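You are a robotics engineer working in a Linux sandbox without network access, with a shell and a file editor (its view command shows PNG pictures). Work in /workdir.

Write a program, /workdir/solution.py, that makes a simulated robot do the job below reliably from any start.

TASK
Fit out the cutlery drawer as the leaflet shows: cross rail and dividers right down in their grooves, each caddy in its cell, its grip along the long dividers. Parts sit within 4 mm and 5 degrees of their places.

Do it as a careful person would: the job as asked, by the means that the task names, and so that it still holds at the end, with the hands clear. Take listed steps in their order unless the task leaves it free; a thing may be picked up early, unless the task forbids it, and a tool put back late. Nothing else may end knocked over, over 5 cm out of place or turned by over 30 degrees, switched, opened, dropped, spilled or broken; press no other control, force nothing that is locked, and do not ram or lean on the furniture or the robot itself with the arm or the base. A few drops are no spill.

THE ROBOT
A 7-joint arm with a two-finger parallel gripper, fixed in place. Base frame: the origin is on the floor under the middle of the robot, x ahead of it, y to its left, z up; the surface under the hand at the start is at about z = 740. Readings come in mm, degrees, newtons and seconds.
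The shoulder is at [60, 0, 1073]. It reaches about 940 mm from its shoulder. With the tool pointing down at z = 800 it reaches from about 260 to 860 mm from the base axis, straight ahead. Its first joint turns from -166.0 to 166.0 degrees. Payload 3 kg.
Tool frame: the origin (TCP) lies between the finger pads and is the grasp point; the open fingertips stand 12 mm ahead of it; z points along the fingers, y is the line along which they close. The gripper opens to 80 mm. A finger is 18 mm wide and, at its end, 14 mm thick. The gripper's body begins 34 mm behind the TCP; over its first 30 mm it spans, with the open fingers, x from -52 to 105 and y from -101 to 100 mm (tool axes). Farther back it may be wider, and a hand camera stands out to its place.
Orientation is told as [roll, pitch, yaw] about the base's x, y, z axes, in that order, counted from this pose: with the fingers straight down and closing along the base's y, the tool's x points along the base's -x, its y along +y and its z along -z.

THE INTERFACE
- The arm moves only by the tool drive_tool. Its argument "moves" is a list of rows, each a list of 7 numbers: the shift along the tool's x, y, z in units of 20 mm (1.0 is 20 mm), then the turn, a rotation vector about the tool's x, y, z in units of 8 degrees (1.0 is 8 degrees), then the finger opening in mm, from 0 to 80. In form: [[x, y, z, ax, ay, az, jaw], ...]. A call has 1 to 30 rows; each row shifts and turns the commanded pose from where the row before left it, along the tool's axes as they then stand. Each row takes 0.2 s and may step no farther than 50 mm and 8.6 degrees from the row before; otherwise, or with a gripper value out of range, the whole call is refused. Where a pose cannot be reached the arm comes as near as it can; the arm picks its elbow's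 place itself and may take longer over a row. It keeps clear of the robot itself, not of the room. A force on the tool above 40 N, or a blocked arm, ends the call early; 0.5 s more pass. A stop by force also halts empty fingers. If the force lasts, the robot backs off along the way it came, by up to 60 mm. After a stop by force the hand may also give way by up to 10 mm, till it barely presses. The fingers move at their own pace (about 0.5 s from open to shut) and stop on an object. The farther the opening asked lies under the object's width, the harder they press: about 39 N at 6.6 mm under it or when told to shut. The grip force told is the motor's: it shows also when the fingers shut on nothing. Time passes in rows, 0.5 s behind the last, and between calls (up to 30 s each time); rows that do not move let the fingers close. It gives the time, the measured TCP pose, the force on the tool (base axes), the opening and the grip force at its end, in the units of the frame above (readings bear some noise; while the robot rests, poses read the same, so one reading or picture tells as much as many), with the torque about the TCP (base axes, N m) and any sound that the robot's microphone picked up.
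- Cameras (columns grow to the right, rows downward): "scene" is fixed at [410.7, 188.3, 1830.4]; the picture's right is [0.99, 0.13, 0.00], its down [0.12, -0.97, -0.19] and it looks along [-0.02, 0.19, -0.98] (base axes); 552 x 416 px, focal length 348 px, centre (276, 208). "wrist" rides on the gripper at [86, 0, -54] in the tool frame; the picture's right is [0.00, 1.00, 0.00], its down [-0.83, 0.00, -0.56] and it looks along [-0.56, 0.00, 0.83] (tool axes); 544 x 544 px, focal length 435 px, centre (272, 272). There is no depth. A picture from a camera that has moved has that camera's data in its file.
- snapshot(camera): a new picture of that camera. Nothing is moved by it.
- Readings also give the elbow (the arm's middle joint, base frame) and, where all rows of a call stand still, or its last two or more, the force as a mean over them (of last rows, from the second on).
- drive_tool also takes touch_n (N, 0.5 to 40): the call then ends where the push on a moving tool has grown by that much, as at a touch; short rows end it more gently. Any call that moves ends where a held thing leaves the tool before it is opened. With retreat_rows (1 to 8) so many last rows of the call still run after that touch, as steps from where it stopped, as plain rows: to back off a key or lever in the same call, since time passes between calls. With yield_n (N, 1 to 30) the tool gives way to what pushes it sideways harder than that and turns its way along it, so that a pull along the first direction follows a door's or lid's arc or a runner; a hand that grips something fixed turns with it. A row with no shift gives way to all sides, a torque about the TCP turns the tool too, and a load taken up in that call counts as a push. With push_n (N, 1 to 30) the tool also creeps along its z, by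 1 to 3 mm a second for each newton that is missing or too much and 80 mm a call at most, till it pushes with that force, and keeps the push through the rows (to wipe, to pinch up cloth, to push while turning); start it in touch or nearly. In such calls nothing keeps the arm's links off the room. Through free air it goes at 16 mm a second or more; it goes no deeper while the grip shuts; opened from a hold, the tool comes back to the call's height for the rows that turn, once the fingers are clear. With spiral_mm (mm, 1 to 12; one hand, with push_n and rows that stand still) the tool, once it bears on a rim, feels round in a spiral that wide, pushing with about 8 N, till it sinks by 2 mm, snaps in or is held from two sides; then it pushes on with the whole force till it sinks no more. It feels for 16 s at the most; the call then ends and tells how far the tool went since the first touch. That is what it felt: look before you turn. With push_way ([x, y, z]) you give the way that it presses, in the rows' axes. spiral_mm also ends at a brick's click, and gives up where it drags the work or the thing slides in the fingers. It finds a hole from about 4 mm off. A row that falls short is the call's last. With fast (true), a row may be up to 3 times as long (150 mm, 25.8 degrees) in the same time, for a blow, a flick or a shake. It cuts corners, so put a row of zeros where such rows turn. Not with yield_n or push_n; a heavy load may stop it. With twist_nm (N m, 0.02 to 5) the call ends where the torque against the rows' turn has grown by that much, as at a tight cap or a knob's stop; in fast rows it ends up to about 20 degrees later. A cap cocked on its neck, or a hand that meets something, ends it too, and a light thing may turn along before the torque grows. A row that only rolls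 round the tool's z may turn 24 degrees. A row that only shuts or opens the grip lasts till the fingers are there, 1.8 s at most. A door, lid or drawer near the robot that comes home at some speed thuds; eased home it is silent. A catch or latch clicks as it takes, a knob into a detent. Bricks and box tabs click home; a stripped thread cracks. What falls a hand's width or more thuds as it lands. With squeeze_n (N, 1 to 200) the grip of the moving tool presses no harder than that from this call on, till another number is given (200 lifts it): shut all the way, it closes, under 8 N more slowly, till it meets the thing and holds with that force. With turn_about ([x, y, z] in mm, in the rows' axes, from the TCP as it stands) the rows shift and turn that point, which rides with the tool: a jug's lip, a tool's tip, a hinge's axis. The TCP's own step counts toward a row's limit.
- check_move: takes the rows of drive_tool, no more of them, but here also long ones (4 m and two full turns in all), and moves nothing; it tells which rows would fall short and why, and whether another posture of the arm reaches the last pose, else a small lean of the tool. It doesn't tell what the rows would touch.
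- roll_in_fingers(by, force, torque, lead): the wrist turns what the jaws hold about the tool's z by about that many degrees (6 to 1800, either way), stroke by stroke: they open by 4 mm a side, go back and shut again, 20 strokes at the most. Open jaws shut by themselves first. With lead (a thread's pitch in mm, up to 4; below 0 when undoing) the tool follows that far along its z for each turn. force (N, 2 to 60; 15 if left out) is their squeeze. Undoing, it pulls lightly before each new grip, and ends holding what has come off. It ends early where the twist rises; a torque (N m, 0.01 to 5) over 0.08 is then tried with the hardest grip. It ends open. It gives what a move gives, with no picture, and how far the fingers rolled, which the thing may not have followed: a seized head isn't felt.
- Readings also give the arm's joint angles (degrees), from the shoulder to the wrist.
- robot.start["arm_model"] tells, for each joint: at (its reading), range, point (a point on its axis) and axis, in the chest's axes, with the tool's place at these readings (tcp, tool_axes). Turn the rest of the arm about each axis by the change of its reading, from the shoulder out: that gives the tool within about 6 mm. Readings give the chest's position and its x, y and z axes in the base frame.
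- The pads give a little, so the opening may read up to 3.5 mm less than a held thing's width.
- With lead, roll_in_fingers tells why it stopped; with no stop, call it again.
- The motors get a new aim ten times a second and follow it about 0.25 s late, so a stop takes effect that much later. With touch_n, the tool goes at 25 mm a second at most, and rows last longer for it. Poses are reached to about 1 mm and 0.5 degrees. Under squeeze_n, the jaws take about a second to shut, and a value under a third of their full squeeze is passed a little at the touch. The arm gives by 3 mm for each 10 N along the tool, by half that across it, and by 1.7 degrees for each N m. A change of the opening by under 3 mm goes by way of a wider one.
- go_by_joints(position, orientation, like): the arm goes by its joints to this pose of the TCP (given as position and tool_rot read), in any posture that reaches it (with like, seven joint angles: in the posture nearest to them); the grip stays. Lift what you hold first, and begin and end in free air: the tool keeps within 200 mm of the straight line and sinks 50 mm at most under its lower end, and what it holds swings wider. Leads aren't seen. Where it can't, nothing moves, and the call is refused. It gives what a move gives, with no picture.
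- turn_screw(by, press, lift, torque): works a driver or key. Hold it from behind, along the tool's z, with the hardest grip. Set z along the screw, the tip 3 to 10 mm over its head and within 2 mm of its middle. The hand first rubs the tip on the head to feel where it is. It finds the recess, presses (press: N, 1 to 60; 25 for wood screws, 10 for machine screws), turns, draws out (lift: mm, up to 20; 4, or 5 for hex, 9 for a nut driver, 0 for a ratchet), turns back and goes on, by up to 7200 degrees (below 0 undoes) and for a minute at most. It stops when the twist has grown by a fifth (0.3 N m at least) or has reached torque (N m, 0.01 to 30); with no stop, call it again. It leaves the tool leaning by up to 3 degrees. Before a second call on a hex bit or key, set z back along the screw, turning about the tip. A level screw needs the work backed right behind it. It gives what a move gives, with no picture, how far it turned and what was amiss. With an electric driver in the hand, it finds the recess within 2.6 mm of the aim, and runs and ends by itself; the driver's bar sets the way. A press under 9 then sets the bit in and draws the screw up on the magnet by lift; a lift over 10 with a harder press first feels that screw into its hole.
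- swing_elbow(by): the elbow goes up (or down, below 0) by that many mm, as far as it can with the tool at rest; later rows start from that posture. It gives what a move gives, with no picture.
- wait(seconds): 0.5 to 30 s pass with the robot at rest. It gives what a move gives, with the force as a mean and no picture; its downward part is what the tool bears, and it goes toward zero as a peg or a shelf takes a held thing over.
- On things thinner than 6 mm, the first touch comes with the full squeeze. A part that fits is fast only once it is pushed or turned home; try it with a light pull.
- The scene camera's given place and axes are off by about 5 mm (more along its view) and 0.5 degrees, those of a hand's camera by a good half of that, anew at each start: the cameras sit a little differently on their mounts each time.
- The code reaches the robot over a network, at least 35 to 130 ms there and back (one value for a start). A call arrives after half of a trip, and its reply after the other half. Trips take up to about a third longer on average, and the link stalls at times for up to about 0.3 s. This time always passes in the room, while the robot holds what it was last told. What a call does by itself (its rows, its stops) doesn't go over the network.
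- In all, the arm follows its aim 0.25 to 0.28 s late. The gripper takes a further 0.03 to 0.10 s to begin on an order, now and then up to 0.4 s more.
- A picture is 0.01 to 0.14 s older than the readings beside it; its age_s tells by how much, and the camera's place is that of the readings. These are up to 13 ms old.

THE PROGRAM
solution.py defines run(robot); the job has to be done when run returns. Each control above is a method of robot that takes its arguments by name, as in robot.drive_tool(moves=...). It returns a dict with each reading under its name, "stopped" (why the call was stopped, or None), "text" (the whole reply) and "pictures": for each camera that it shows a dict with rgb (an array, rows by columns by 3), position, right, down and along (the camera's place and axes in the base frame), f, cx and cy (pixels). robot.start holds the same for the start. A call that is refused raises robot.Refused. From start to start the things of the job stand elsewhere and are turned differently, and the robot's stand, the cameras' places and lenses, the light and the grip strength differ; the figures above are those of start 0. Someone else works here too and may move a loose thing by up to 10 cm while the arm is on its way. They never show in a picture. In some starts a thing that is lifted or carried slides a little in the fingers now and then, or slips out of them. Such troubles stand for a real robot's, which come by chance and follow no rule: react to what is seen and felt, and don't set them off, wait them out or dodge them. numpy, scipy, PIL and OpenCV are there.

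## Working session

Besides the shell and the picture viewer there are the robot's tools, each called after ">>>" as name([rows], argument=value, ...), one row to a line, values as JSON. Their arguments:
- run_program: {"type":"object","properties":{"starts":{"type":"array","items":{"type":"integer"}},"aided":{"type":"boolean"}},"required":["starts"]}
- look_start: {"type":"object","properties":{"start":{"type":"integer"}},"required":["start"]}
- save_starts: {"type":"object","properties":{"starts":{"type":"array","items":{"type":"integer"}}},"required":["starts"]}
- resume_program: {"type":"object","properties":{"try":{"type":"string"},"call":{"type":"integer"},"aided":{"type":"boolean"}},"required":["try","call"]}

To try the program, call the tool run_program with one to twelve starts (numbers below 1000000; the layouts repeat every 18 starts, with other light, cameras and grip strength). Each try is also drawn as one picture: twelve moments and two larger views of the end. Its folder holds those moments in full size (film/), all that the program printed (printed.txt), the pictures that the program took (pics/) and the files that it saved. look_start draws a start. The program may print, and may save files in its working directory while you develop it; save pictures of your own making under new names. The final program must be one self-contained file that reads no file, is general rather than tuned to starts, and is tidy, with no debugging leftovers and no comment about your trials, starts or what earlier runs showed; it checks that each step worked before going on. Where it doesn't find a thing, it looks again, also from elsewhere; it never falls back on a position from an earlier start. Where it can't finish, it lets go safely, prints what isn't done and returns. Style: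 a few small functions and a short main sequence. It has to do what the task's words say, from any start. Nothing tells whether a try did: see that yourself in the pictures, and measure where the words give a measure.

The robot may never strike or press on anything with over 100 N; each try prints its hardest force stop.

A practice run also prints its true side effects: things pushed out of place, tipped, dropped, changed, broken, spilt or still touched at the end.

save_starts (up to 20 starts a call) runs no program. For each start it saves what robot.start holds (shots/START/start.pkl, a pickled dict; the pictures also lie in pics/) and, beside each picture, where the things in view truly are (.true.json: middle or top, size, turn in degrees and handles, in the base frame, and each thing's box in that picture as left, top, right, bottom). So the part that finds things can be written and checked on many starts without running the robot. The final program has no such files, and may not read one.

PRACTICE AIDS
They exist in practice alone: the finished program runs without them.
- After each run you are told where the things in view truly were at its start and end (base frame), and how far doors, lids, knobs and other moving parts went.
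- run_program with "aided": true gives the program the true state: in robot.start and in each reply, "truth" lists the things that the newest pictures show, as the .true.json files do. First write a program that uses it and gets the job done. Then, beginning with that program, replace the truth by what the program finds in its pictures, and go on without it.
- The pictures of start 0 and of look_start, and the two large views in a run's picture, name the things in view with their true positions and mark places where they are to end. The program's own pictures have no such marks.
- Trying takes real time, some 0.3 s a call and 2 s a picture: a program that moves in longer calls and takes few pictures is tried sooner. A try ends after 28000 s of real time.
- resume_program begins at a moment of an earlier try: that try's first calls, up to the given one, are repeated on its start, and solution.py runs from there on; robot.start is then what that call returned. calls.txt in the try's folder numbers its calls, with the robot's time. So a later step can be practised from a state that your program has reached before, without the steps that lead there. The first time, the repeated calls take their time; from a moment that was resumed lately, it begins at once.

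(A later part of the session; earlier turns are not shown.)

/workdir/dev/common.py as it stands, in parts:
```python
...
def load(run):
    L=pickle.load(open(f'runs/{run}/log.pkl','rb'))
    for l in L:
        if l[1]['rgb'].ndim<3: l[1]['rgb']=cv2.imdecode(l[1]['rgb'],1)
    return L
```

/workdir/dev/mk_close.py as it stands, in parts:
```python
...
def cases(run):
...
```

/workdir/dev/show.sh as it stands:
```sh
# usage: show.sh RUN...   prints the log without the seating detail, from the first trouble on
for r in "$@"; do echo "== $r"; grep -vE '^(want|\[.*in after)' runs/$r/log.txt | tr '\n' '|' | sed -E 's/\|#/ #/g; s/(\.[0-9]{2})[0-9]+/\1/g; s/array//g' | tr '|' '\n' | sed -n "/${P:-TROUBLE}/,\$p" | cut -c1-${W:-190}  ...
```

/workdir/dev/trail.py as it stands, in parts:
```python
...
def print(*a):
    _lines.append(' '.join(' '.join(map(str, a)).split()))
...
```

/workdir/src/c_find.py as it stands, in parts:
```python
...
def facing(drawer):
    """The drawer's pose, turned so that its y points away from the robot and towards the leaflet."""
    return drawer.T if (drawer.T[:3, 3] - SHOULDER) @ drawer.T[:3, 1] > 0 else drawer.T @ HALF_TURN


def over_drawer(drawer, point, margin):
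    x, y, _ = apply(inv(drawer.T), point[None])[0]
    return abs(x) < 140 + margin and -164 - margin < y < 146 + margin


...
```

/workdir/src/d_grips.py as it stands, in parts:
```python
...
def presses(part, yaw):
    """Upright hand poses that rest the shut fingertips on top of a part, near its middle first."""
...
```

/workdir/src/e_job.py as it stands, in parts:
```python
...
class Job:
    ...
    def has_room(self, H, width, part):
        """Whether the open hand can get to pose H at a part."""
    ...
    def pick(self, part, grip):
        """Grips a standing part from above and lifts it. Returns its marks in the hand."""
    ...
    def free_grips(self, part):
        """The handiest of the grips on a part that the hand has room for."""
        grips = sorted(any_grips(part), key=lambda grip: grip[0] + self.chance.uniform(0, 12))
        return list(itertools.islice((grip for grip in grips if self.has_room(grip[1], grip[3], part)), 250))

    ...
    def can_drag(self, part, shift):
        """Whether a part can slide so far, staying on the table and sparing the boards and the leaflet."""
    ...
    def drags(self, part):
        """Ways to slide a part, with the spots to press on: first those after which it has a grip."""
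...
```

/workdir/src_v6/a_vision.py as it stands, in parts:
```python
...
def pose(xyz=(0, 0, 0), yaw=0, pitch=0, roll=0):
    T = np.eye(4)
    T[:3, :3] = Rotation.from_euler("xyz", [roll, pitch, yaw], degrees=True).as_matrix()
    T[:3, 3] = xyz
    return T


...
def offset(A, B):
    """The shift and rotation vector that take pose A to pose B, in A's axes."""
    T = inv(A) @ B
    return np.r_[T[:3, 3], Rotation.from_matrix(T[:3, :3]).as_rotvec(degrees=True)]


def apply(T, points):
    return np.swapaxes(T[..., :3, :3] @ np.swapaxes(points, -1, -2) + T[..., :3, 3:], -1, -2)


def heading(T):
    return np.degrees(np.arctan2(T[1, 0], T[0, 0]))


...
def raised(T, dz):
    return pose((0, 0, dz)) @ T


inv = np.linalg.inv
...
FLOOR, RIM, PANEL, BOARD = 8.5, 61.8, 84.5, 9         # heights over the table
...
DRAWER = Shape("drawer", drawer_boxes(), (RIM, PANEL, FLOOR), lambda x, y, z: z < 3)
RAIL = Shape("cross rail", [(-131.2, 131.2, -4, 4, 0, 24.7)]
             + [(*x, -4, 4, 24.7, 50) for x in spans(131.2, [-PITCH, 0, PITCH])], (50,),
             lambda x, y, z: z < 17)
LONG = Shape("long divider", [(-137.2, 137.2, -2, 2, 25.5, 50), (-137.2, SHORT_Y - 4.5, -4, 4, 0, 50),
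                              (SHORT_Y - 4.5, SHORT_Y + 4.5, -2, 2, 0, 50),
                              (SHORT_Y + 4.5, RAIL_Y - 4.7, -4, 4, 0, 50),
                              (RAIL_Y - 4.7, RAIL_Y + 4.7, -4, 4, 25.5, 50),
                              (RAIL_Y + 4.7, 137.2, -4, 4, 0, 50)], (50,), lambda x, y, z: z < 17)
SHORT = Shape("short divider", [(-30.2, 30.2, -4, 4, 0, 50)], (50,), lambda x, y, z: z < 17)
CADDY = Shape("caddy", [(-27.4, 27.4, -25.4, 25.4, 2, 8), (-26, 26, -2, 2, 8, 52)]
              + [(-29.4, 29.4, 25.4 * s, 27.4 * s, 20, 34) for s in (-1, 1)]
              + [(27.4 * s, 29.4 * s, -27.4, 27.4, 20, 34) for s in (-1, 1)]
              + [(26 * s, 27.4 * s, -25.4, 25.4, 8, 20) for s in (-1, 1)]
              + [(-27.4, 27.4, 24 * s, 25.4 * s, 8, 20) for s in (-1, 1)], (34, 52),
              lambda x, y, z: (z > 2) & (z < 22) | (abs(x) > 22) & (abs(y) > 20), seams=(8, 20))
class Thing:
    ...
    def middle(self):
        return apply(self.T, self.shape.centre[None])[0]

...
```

```bash
cd /workdir; for s in 64 65 68 69 70 72 73 74; do echo "$s $(grep -c . runs/043_start$s/log.txt) $(grep DROP runs/043_start$s/log.txt | tr '\n' ' ')"; done; python3 - <<'E'
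from PIL import Image
import glob
ims=[]
for s in (64,65,68,69,70,72,73,74):
    f=sorted(glob.glob(f'runs/043_start{s}/film/*')); print(s,[x.split('/')[-1] for x in f][-3:],Image.open(f[-1]).size) if s==64 else 0
E
P="DROP 6" N=16 W=230 sh dev/show.sh 043_start65
```

```text
64 1045 DROP 0 6 12 DROP 1 4 22 DROP 3 9 23 DROP 7 7 21 DROP 8 6 27 
65 1362 DROP 2 6 9 DROP 6 7 7 
68 852 DROP 1 5 9 DROP 2 6 11 
69 649 DROP 5 4 11 
70 500 DROP 0 9 12 DROP 1 6 9 DROP 2 8 11 
72 884 DROP 1 5 9 DROP 2 5 11 
73 1074 DROP 4 8 12 
74 298 DROP 1 10 21 
64 ['09_2495s.png', '10_3448s.png', '11_3671s.png'] (640, 400)
== 043_start65
DROP 6 7 7
TROUBLE the drop ; width 0.0 fit 0.8 #153 #154
drawer 0.81 [ 0. -0.1 0. 0. 0. -0. ] #155 #156 #157
seek caddy ['white'] [('ca', 'wh', 62, 41, ([402.3, 534.1, 774.8]), 88)] #158 #159 #160
close 3 True 0.57 [402.4 534.1 774.1] 88 moved [ 0.3 -0.9 0.1 -0.5 -0.4 2. ]
PART caddy white
no turn
stop stopped in row 12: the force on the tool changed by as much as was asked; the commanded po [-0.5 1.1 0.8]
dragged to [ 35.1 39.5 178.8 0. 0.4 90. ] #161 #162
drawer 0.84 [-0.1 0.1 0. 0. 0. -0. ] #163 #164 #165
seek caddy ['white'] [('ca', 'wh', 68, 37, ([426.4, 561.3, 774.4]), 88), ('ca', 'wh', 61, 27, ([542.8, 696.1, 852.5]), 128), ('ca', 'wh', 59, 35, ([624. , 601.4, 797.6]), 125), ('ca', 'gr', 66, 39, ([481.7, 317.3, 776.3]), 0)] #16
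close 3 True 0.68 [426.3 561. 774.4] 87 moved [ 0. 0.4 0.1 0.8 0.5 -1.1]
PART caddy white
no turn
stop stopped in row 12: the force on the tool changed by as much as was asked; the commanded po [0. 0.3 1.2]
dragged to [ 35.3 -5.5 178.4 -0.2 -0.2 89.9] #169 #170
```

```bash
cd /workdir; cat > dev/pick.py <<'E'
# usage: pick.py out scale cols run:idx ...
import sys,pickle,cv2,numpy as np
from PIL import Image,ImageDraw
out,sc,cols=sys.argv[1],float(sys.argv[2]),int(sys.argv[3]); it=sys.argv[4:]
S=int(544*sc);M=Image.new('RGB',(S*cols,S*((len(it)+cols-1)//cols)))
for k,x in enumerate(it):
    run,i=x.split(':'); a=cv2.imdecode(pickle.load(open(f'runs/{run}/log.pkl','rb'))[int(i)][1]['rgb'],1).astype(float)
    im=Image.fromarray(np.clip(a*110/a.mean(),0,255).astype('uint8')).resize((S,S),Image.LANCZOS)
    ImageDraw.Draw(im).text((4,4),x[9:],fill=(0,255,255));M.paste(im,(k%cols*S,k//cols*S))
M.save(out)
E
python3 dev/pick.py /tmp/a.png 0.65 3 043_start64:-2 043_start65:159 043_start68:-2 043_start69:-2 043_start72:-2 043_start73:-2
```

```text
(no output)
```

View /tmp/a.png

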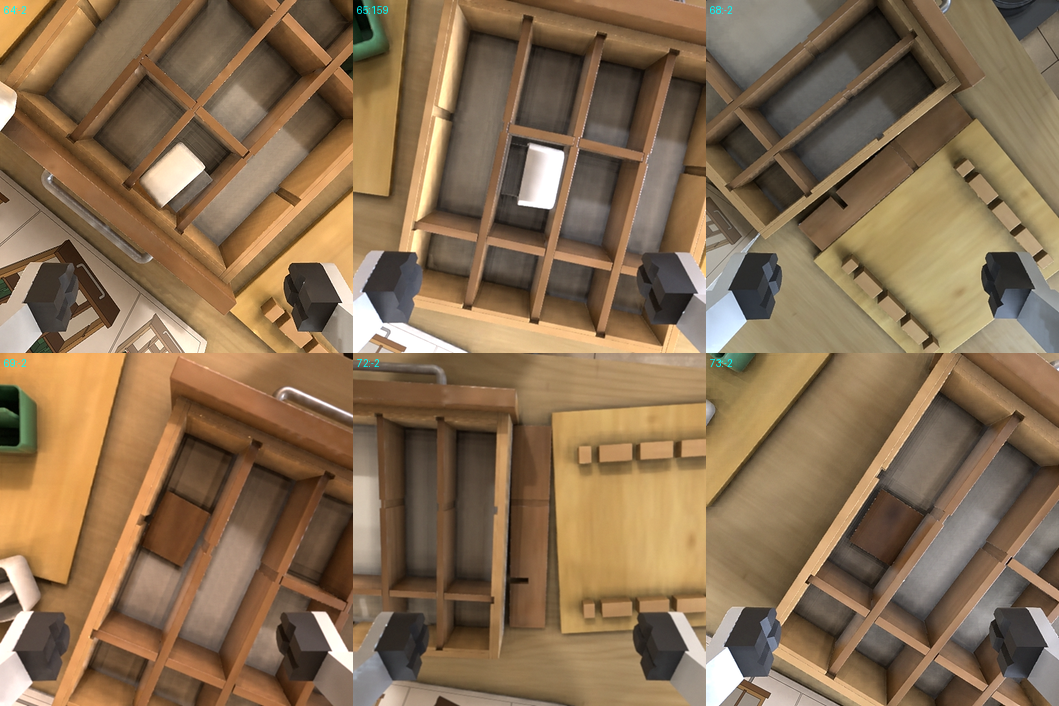

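```bash
cd /workdir; cat > dev/falls.py <<'E'
exec(open('dev/common.py').read())
import re
for r in sorted(glob.glob('runs/*/log.txt')):
    run=r.split('/')[1]
    if run[:3] not in sys.argv[1:]: continue
    L=None; idx=-1; D=None; ev=None; kind=''
    for l in open(r):
        if l[0]=='#': idx=int(l[1:])
        m=re.match(r'drawer [\d.]+ \[(.*?)\] (\S+) mount',l)
        if m: D=facing(Thing(DRAWER,pose(np.array(m[1].split(),float),float(m[2]))))
        if l.startswith('PART'): kind=l.split()[1]; turn=''
        if l.startswith('turn'): turn='(restand)'
        if l.startswith('TROUBLE') and 'left the tool' in l: ev='slip r'+re.search(r'row (\d+)',l)[1]+' '+kind+turn
        if l.startswith('DROP'): ev='drop k'+l.split()[2]+' '+kind
        m=re.search(r"^seek .*?\[\('(..)', '..', (\d+), (\d+), \S*\(\[(.*?)\]\), (\d+)",l)
        if m and ev: print(run[:3]+run[9:],ev,apply(inv(D),np.array([m[4].split(',')],float))[0].astype(int),'t',m[5],end=' | '); ev=None
    
E
python3 dev/falls.py 022 023 034 039 040 | fold -w 4000; echo; echo; python3 dev/falls.py 043
```

```text
02223 slip r9 caddy [216 220  48] t 143 | 02224 slip r7 caddy [338 -66  36] t 0 | 02311 slip r7 cross [-178   -6   11] t 106 | 02312 drop k8 long [-245  -45   29] t 90 | 02313 drop k9 long [-119   -4   84] t 1 | 02316 drop k12 cross [-212    2    4] t 90 | 0233 drop k12 cross [-39  13  44] t 95 | 0234 drop k9 long [-335  -53   34] t 0 | 0235 drop k9 long [-338  -29   34] t 0 | 0238 drop k9 long [-333   -3   35] t 0 | 03428 slip r8 long [-289   68   29] t 89 | 03428 slip r8 long(restand) [208  99  13] t 89 | 03430 slip r1 caddy [366 -95  36] t 0 | 03434 slip r7 long [-383   44   33] t 0 | 03434 slip r7 long [-385   42   33] t 0 | 03434 slip r8 caddy [187  45  34] t 11 | 03435 slip r7 long [-371  -38   33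] t 0 | 03436 slip r13 long [-144   -4   25] t 0 | 03437 slip r7 long [-260  -88   29] t 88 | 03437 slip r7 caddy [281  19  36] t 0 | 03939 slip r7 cross [-234  -58   34] t 0 | 03944 slip r7 long [-382    0   34] t 0 | 03944 slip r7 caddy [ 238 -105   36] t 1 | 03946 slip r8 cross [-193   50   39] t 6 | 03946 slip r7 cross(restand) [-191   49   38] t 6 | 03947 slip r10 caddy [261 -47  36] t 0 | 03950 slip r10 caddy [283 -78  35] t 1 | 04052 slip r7 cross [-235   25   33] t 0 | 04053 slip r7 caddy [375  45  36] t 0 | 04054 slip r10 short [200 -57  12] t 89 | 04059 slip r7 cross [-239  -32   34] t 0 | 04059 slip r7 caddy [402  66  35] t 0 | 04060 slip r11 caddy [182 113  26] t 85 | 

04363 drop k9 long [-57   0  87] t 0 | 04364 drop k6 cross [-207    1   12] t 90 | 04364 drop k4 long [-223   66   22] t 88 | 04364 drop k9 long [-278   19   22] t 65 | 04364 slip r16 caddy [177 -10  36] t 0 | 04364 drop k7 caddy [ 95 -23  43] t 88 | 04364 drop k6 caddy [296  -6  38] t 87 | 04364 slip r11 caddy(restand) [-28  94  43] t 70 | 04365 drop k6 long [-384   -1   33] t 0 | 04365 drop k7 caddy [34 -1 34] t 88 | 04366 drop k8 long [-42  -5  84] t 1 | 04366 drop k10 caddy [ 98 -57  36] t 87 | 04366 drop k8 caddy [98  9 33] t 90 | 04367 drop k4 cross [-204  -26   29] t 90 | 04367 drop k6 long [-176   -8   34] t 0 | 04367 drop k4 short [ 163 -122   26] t 143 | 04367 drop k10 caddy [97 21 35] t 87 | 04368 drop k5 long [-338  -16   33] t 0 | 04368 drop k6 long [-181    0   11] t 105 | 04369 slip r12 short [193 -69  11] t 71 | 04369 drop k4 short [ 98 -50  16] t 83 | 04370 drop k9 cross [-45  40  43] t 97 | 04370 drop k6 long [-85   7  47] t 89 | 04370 slip r12 long(restand) [-148  -31   62] t 88 | 04370 drop k8 long [-158  -32   59] t 88 | 04370 slip r6 long(restand) [-33   8  47] t 89 | 04371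 drop k4 short [ 183 -127    4] t 91 | 04371 drop k9 caddy [181 -43  31] t 10 | 04371 drop k7 caddy [206 -18  31] t 13 | 04371 drop k4 caddy [350 -43  35] t 0 | 04372 drop k5 long [-166  -15    8] t 97 | 04372 drop k5 long [-189  -20   12] t 70 | 04373 drop k8 short [80 -4 27] t 90 | 04374 slip r7 cross [-239  -25   34] t 0 | 04374 drop k10 long [-180  -16   74] t 161 | 04374 slip r2 long(restand) [-111   83   84] t 156 | 
```

```bash
cd /workdir; P="DROP 1" N=400 W=170 sh dev/show.sh 043_start74 | grep -v '^drawer\|^stop\|^PART' | sed 's/the force on the tool passed its limit/LIMIT/; s/the arm was stopped: stopped//; s/(the readings.*; width/width/; s/; the commanded pose is now the measured one//' | head -32; echo; P="DROP 2" N=400 W=150 sh dev/show.sh 043_start70 | grep -v '^drawer\|^stop\|^PART' | sed 's/the force on the tool passed its limit/LIMIT/; s/the arm was stopped: stopped//; s/(the readings.*; width/width/; s/; the commanded pose is now the measured one//'| head -32
```

```text
== 043_start74
DROP 1 10 21
TROUBLE the drop ; width 0.1 fit 0.9 #24 #25
seek long divider ['wood'] [('lo', 'wo', 82, 57, ([320.9, 610.7, 815.1]), 161), ('lo', 'wo', 94, 50, ([198.4, 714.1, 775.1]), 0)] #29 #30 #31
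close 3 True 0.82 [320.7 610.6 815.4] 162 moved [-0.1 -0.2 -0.3 0. 0.1 -0. ]
turn 8 3 70 [ -3.4 0. 2.6 -177.3 0. 31.3] [126.4 39. 145.7 68.6 70.4 -70.4]
grip 7.6 [-0.2 0. 0.6 0. 0. 0. ] [ 4.1 0. 1.3 177.3 -0. -31.3]
TROUBLE  in row 2: the held thing left the tool ; width 0.1 fit 0.82 #32 #33
seek long divider ['wood'] [('lo', 'wo', 86, 40, ([442.3, 625.1, 825.5]), 156), ('lo', 'wo', 97, 47, ([198.4, 713.7, 775.7]), 0)] #37 #38 #39
close 3 True 0.85 [442.1 625. 826.2] 156 moved [-0. 0.1 -0.8 0. -0.1 -0. ]
turn 8 6 60 [ -5. 0. 3.3 -0. -150. -0. ] [-126.4 39. 145.7 70. 68.2 -68.2]
grip 7.5 [-0.6 -0.6 0.8 0.1 -0.1 0. ] [ -6. 0. 0.9 0. 150. 0. ]
TROUBLE the arm can't reach its aim ; width 7.5 fit 0.85 #40
in hand [-10.9 -0.5 -4.8 0. 11.7 -0. ] #41 #42
TROUBLE  in row 9: LIMIT at 40 N (the readings are from after the stop); the commanded pose is now the measur
in hand [ 2.3 -0. 0.6 -0. 2.5 -0. ] #44 #45
TROUBLE  in row 11: the arm was blocked (hand on something outside) ; width 7.5 fit 0.85 #46
in hand [ 0.7 0.1 -5.5 -0. -4. 0. ] #47 #48
TROUBLE  in row 9: LIMIT at 44 N (the readings are from after the stop); the commanded pose is now the measur
in hand [15.7 -0.2 4.5 0. 1.1 0. ] #50 #51
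TROUBLE  in row 11: LIMIT at 40 N (the readings are from after the stop); the commanded pose is now the measu
in hand [ 0.4 -0.1 2.4 0. 0.3 0. ] #53 #54
TROUBLE  in row 11: LIMIT at 40 N (the readings are from after the stop); the commanded pose is now the measu
in hand [-5.5 0. -1.3 -0. -3.3 -0. ] #56 #57
TROUBLE  in row 11: LIMIT at 40 N (the readings are from after the stop); the commanded pose is now the measu
in hand [ 1.3 0. 8. 0. 11.2 -0. ] #59 #60
TROUBLE  in row 11: the arm was blocked (hand on something outside) ; width 7.5 fit 0.85 #61
in hand [ 2.3 -0.1 12.1 -0. 4.5 -0. ] #62 #63
TROUBLE  in row 12: the arm was blocked (hand on something outside) ; width 7.5 fit 0.83 #64
in hand [ 2.1 -0. 4.2 0. 2.2 0. ] #65 #66
TROUBLE  in row 11: LIMIT at 40 N (the readings are from after the stop); the commanded pose is now the measu
in hand [ 5.1 0.1 10.1 -0. 5.5 0. ] #68 #69

== 043_start70
DROP 2 8 11
TROUBLE the drop ; width 0.1 fit 0.57 #72 #73
seek long divider ['wood'] [('lo', 'wh', 90, 52, ([293.6, 618.9, 800.5]), 88), ('lo', 'wo', 90, 52, ([264. , 729. , 769.1]), 103)] #77 #78 #79
close 3 True 0.88 [263.2 728.6 768.7] 103 moved [-0.7 0.5 -0.2 -0.1 -0. 0. ]
turn 50 38 51 [ 24.4 -9.7 25. -37.9 -104.1 104.1] [-126.4 39. 145.7 70. 68.2 -68.2]
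grip 49.7 [-0. 0.3 -0.1 -0. 0. 0. ] [ 24.9 25. 11.2 37.9 104.1 -104.1] #80
flat 0.87 [-0.5 3.3 -0.9 0.2 -0. -1.8]
TROUBLE the long divider can't be set down ; width 49.7 fit 0.87 #81 #82
set down [-78.3 83.3 65.8 -84.9 -35.2 35.2] #83 #84 #85
close 3 True 0.9 [426.6 679.4 807.4] 90 moved [-0.8 -0.5 0.4 -0.8 0.5 -0.1]
turn 50 0 88 [ 0. -12. 25. 0. -127.3 127.3] [-126.4 39. 145.7 68.6 -70.4 70.4]
grip 49.2 [-0.2 -0.1 1.4 -0. 0. 0.1] [ -0. 25. -9.6 -0. 127.3 -127.3] #86
flat 0.81 [ 4.3 1.3 -0.7 0.8 0. 0.4]
TROUBLE the long divider can't be set down ; width 49.2 fit 0.81 #87 #88
TROUBLE  in row 6: the held thing left the tool ; width 0.0 fit 0.84 #89 #90
seek long divider ['wood'] [('lo', 'wo', 88, 46, ([414.9, 568. , 789. ]), 89)] #94 #95 #96
close 3 True 0.87 [414.6 567.6 788.8] 89 moved [ 0.5 -0.2 0. -0.6 0. 0. ]
turn 50 14 0 [-61.6 -12. 25. 90. 0. 0. ] [-78.3 83.3 65.8 -84.9 -35.2 35.2]
grip 49.3 [ 0. -0.1 0.5 -0. -0. 0.1] [ 61.6 -25. -7.6 -90. 0. 0. ]
set down [-78.3 83.3 65.8 -84.9 -35.2 35.2] #97 #98 #99
close 3 True 0.89 [427.7 680.5 807.3] 90 moved [ 0.5 -0.5 1.1 -0.9 0.8 -0.2]
turn 50 0 88 [ 0. -12. 25. 0. -127.3 127.3] [-126.4 39. 145.7 68.6 -70.4 70.4]
grip 49.7 [-0. -0.7 2.6 0.1 0.1 -0. ] [ -0. 25. -8.1 -0. 127.3 -127.3] #100
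flat 0.86 [-2.1 0.2 -0.7 0.6 0. 0.3]
TROUBLE the arm can't reach its aim ; width 49.7 fit 0.86 #101 #102
set down [ 78.3 83.3 65.8 -84.9 35.2 -35.2] #103 #104 #105
close 3 True 0.81 [572.2 551.3 807.3] 90 moved [ 2.7 -0.4 -0.6 -0.8 0.4 -0. ]
turn 50 20 68 [ 3.4 -11.4 25. -20.5 116.4 -116.4] [-126.4 39. 145.7 68.6 -70.4 70.4]
grip 49.6 [ 0.1 0.1 0.3 -0.1 0. -0. ] [ -0.7 25. -10.6 20.5 -116.4 116.4] #106
flat 0.78 [ 0.5 0.8 -0.7 0.8 0. 0.2]
set down [-126.4 39. 145.7 68.6 -70.4 70.4] #107 #108 #109
```

```bash
cd /workdir; cat > dev/plan.py <<'E'
exec(open('dev/common.py').read())
SH={s.name:s for s in (RAIL,LONG,SHORT,CADDY,DRAWER)}
class Stub:
    wrench=np.zeros(6); stopped=None
    def __init__(s): s.log=[]
    def go(s,H,**k): s.H=H; s.log.append(H); return True
    move=go
    def can_follow(s,p): return all(map(reachable,p))
def case(run,k):
    c=[c for c in pickle.load(open(f'runs/{run}/cases.pkl','rb')) if c['ok']][k]
    j=Job.__new__(Job); j.arm=Stub(); DT=c['things'][0][1]; j.drawer=Thing(DRAWER,DT); j.table=DT[2,3]; j.chance=np.random.default_rng(0); j.held=j.lost=None; j.bumps=[]; j.dragged=0
    th=[Thing(SH[n],T) for n,T in c['things'][1:]]; ins=lambda t: over_drawer(j.drawer,t.middle(),0) and abs(t.T[2,3]-j.table-FLOOR)<.01
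    j.placed=[Thing(t.shape,inv(DT)@t.T) for t in th if ins(t)]; j.loose=[t for t in th if not ins(t)]
    return j,Thing(SH[c['shape']],c['after'])
def where(j,p): return offset(facing(j.drawer),p.T@pose(p.shape.centre))
E
cat > /tmp/c.py <<'E'
exec(open('dev/plan.py').read())
for run in ('043_start68','043_start72'):
    j,p=case(run,-1); F=facing(j.drawer)
    print(run,where(j,p),len(j.placed),[(t.shape.name[:2],where(j,t)[:3]) for t in j.loose],'grips',len(j.free_grips(p)))
    D=list(j.drags(p)); print(' shifts',[(s@F[:3,:3])[:2].round().tolist() for s,_ in D][:12],len(D))
    for way in (-90,90):
        print(' ',way,[(l,j.can_drag(p,l*(F@pose(yaw=way))[:3,0]),len(j.free_grips(Thing(p.shape,pose(l*(F@pose(yaw=way))[:3,0])@p.T)))) for l in (40,70,110,150)])
    for dz in (0,4):
        print('  spots',dz,[offset(F,H)[[0,1,2,5]].astype(int).tolist() for H in presses(p,heading(F)) if j.has_room(raised(H,-dz),-14,p)])
E
python3 /tmp/c.py; for s in 68 72; do grep -c dragged runs/043_start$s/log.txt; grep -m4 -B2 -A0 "dragged" runs/043_start$s/log.txt | grep -v "^--\|^stop" | cut -c1-100; done
```

```text
043_start68 [-174.4   -8.5    5.6  -66.8  -71.1   72.6] 3 [] grips 0
 shifts [[-0.0, -70.0], [-0.0, -110.0], [-0.0, -150.0], [-12.0, -69.0], [-19.0, -108.0], [-0.0, -70.0], [-0.0, -110.0], [-0.0, -40.0], [-0.0, -150.0], [-12.0, -69.0], [-19.0, -108.0], [-7.0, -39.0]] 16
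  -90 [(40, True, 0), (70, True, 2), (110, True, 23), (150, True, 41)]
  90 [(40, True, 0), (70, True, 0), (110, np.False_, 0), (150, np.False_, 0)]
  spots 0 [[-174, -8, 21, 0], [-174, -8, 21, -180], [-186, -9, 21, -180], [-178, 53, 21, 0], [-178, 53, 21, -180], [-190, 52, 21, 0], [-190, 52, 21, -180], [-182, -70, 21, -180]]
  spots 4 []
043_start72 [-169.9   -7.3    6.9  -73.3  -75.6   67.1] 3 [] grips 0
 shifts [[-0.0, -70.0], [-0.0, -110.0], [-0.0, -150.0], [-12.0, -69.0], [-19.0, -108.0], [-0.0, -70.0], [-0.0, -110.0], [-0.0, -40.0], [-0.0, -150.0], [-12.0, -69.0], [-19.0, -108.0], [-7.0, -39.0]] 16
  -90 [(40, True, 0), (70, True, 4), (110, True, 10), (150, True, 20)]
  90 [(40, True, 0), (70, True, 0), (110, np.False_, 0), (150, np.False_, 0)]
  spots 0 [[-169, -7, 22, 0], [-169, -7, 22, 180], [-182, -7, 21, 0], [-182, -7, 21, 180], [-171, 54, 22, 0], [-171, 54, 22, 180], [-184, 54, 21, 0], [-184, 54, 21, 180], [-173, 95, 22, 0], [-173, 95, 22, 180], [-185, 95, 21, 0], [-185, 95, 21, 180], [-160, 95, 24, 0], [-160, 95, 24, 180]]
  spots 4 []
11
dragged to [-181.5 -41.4 134.2 -0.3 -0.4 179.8]
no turn
dragged to [-205.9 -109.9 132. 0.2 -0.1 179.8]
no turn
dragged to [-187.6 -114.7 130.9 0. -0.1 180. ]
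dragged to [-183.4 -20.1 132.1 -0.2 0. 89.8]
5
no turn
dragged to [-189.4 -91.7 132.7 0.2 0.2 -180. ]
no turn
dragged to [-165.4 -9.5 166.2 0. -0. 0.2]
no turn
dragged to [-174.1 -113.2 163.9 -0.3 -0.3 -179.9]
no turn
dragged to [-185.3 -78.9 132.1 0.1 0. -180. ]
```

```bash
cd /workdir; ls runs/043_start74/film | tr '\n' ' '; python3 - <<'E'
from PIL import Image
import glob
f=sorted(glob.glob('runs/043_start74/film/*.png'))
g=sorted(glob.glob('runs/043_start70/film/*.png'))
M=Image.new('RGB',(1280,800))
for k,x in enumerate([f[4],f[6],f[10],g[-1]]): M.paste(Image.open(x),(k%2*640,k//2*400))
M.save('/tmp/a.png')
E
tail -22 runs/043_start70/log.txt | grep -v '^#\|^drawer' | cut -c1-110 | tail -12; python3 dev/pick.py /tmp/b.png 0.55 4 043_start74:39 043_start74:40 043_start74:41 043_start74:42 043_start70:86 043_start70:87 043_start70:100 043_start70:-1
```

```text
00_0s.png 01_32s.png 02_64s.png 03_122s.png 04_173s.png 05_257s.png 06_330s.png 07_456s.png 08_626s.png 09_816s.png 10_907s.png 11_1060s.png in hand [-0.2 0. -0. -0. -0.1 0. ]
TROUBLE the arm can't reach its aim ; width 7.7 fit 0.26
in hand [ 0.2 -0. -0. -0. 0.1 0. ]
TROUBLE the arm can't reach its aim ; width 7.7 fit 0.26
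in hand [ 0.9 0.1 0.4 0. 0. -0. ]
TROUBLE the arm can't reach its aim ; width 7.7 fit 0.25
in hand [-0.9 -0. -0.1 0. -0.1 0. ]
TROUBLE the arm can't reach its aim ; width 7.7 fit 0.2
in hand [-0.2 0. 0.1 -0. 0.1 -0. ]
TROUBLE the arm can't reach its aim ; width 7.7 fit 0.24
in hand [ 0.3 0. -0. 0. -0.2 -0. ]
TROUBLE the arm can't reach its aim ; width 7.7 fit 0.33
```

View /tmp/a.png

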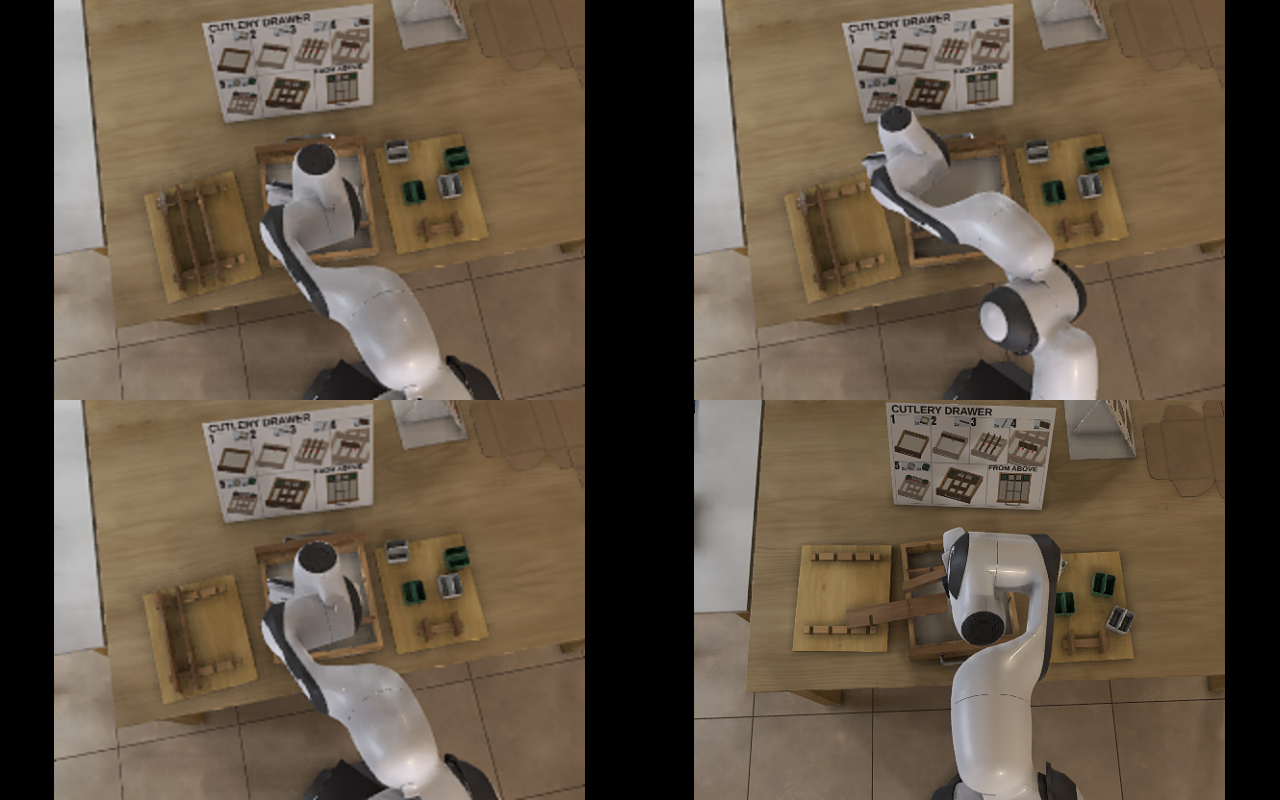

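View /tmp/b.png

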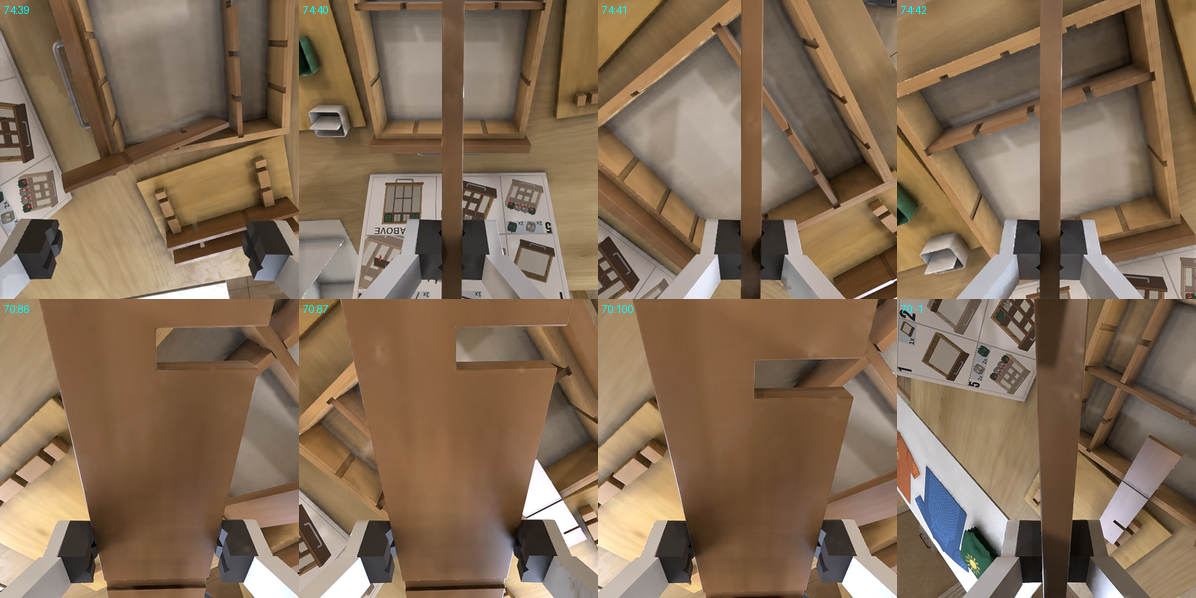

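```bash
cd /workdir; cp -r src src_v7; python3 - <<'E'
import pickle
s=pickle.load(open('shots/0/start.pkl','rb')); print([k for k in s], s.get('joint angles'), s.get('joints')); print([(j['range']) for j in s['arm_model']['joints']] if 'joints' in s['arm_model'] else s['arm_model'].keys())
E
for s in 73 69; do grep -A2 "^turn" runs/043_start$s/log.txt | grep -v "^--\|^#" | cut -c1-100 | sed 's/the force on the tool changed by as much as was asked; the commanded po/T/' | head -9;  grep "^close 3" runs/043_start$s/log.txt | awk 'NR%5==1' | cut -c1-60|head -5; done; grep -c "can't reach" runs/0{34,39,40,43}_*/log.txt | grep -v ':0'; grep -B3 -A3 -m2 "can't reach" runs/043_start71/log.txt | grep -v '^#' | cut -c1-130
```

```text
['stopped', 'text', 'time', 'position', 'tool_rot', 'ft_force', 'wrist_torque', 'gripper_width', 'grip_force', 'joint angles', 'elbow', 'chest position', 'chest axes', 'pictures', 'arm_model'] [44.5, -17.5, 0.1, 139.5, 0.0, 58.0, 44.6] None
dict_keys(['at', 'range', 'point', 'axis', 'slides', 'tcp', 'tool_axes'])
turn 60.5 8 80 [ 0. 11.8 26.7 -61.9 -61.9 -73.7] [-100. -154. 84.5 0. 0. 150. ]
TROUBLE the fingers missed the short divider ; width 13.9 fit 0.62
turn 60.5 11 89 [ 0. 12. 25. -69.3 -69.3 -69.3] [-100. -154. 134.5 180. -0. 0. ]
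TROUBLE the fingers missed the short divider ; width 14.1 fit 0.56
turn 60.5 7 80 [ 0. 11.8 26.7 -61.9 -61.9 -73.7] [-100. -154. 84.5 0. 0. 150. ]
TROUBLE the fingers missed the short divider ; width 14.1 fit 0.65
turn 60.5 14 70 [ -0. -11.4 28.4 54.3 -54.3 77.6] [-100. -154. 84.5 0. 0. -0. ]
TROUBLE the fingers missed the short divider ; width 14.2 fit 0.58
turn 60.5 38 50 [ 0. 9.7 31.4 -39. -39. -83.7] [-100. -154. 84.5 -0. -0. -150. ]
close 3 True 0.78 [469.2 541.6 768.6] 89 moved [ -0.5 0.4 49
close 3 False 0.41 [714.7 416. 758.1] 101 moved [ -0.7 3.5 -
close 3 True 0.62 [486.7 528.9 765.8] 96 moved [ -0.4 -14.6 
close 3 True 0.77 [672.3 659.4 770.4] 82 moved [ -7.1 0.7 -1
close 3 True 0.71 [679.3 661.3 763.6] 46 moved [-10.2 -2.1 3
turn 60.5 33 40 [ 0. 2. 42. -31.3 -31.3 -86. ] [-100. 141. 61.8 -0. -0. -150. ]
stop stopped in row 6: Ts [-0.
TROUBLE the fingers missed the short divider ; width 14.2 fit 0.76
turn 60.5 24 50 [ 0. 9.7 14.4 -39. -39. -83.7] [ 100. -154. 84.5 -0. -0. -90. ]
stop stopped in row 12: T [ 0.
grip 60.3 [-0.2 -0.3 0.5 -0. 0. 0. ] [ -4.8 0. -15.2 39. 39. 83.7]
close 3 True 0.76 [476.5 233.8 751.8] 73 moved [-0.2 0.7 -0.
close 3 True 0.82 [423. 313.3 753.5] 85 moved [-0.5 1.5 0.1 
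close 3 True 0.84 [425.9 316.3 752.1] 89 moved [-0. -1.2 -0.
close 3 True 0.86 [425.9 316.2 751.9] 92 moved [-0.6 1.7 0. 
close 3 True 0.8 [425.8 316.1 752.8] 90 moved [-0.4 0.3 -0.3
runs/034_start31/log.txt:1
runs/043_start64/log.txt:1
runs/043_start70/log.txt:24
runs/043_start71/log.txt:2
runs/043_start74/log.txt:1
turn 60.5 30 60 [ 0. 10.7 20. -90.7 90.7 52.4] [-100. -154. 134.5 180. -0. 0. ]
stop stopped in row 12: the force on the tool changed by as much as was asked; the commanded po [-0.2 0.5 0.3]
grip 59.9 [0. 0.1 0.2 0. 0. 0. ] [ 22.7 -0. 0.8 90.7 -90.7 -52.4]
TROUBLE the arm can't reach its aim ; width 60.1 fit 0.79
drawer 0.87 [-0.3 -0.2 0. 0. 0. -0. ]
--
PART short divider wood
turn 60.5 29 60 [ -0. -10.7 30. 46.7 -46.7 80.9] [-100. -154. 84.5 0. 0. -0. ]
grip 60.4 [0.1 0.1 0.1 0. 0. 0. ] [-20.7 0. -17.3 -46.7 46.7 -80.9]
TROUBLE the arm can't reach its aim ; width 60.4 fit 0.75
drawer 0.82 [ 0.1 0.1 0. 0. 0. -0. ]
```

```bash
cd /workdir; ls; wc -l src/*.py; cat dev/build.sh; diff -r src src_v7 && echo same
```

```text
dev
pics
runs
shots
solution.py
src
src_v1
src_v2
src_v3
src_v4
src_v5
src_v6
src_v7
start0
tools_view.py
  310 src/a_vision.py
  162 src/b_arm.py
  161 src/c_find.py
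   82 src/c_seat.py
  119 src/d_grips.py
  442 src/e_job.py
 1276 total
cd /workdir; cat src/*.py $(for f in "$@"; do echo dev/$f.py; done) dev/trail.py > solution.py; python3 -c "import solution"; date
same
```

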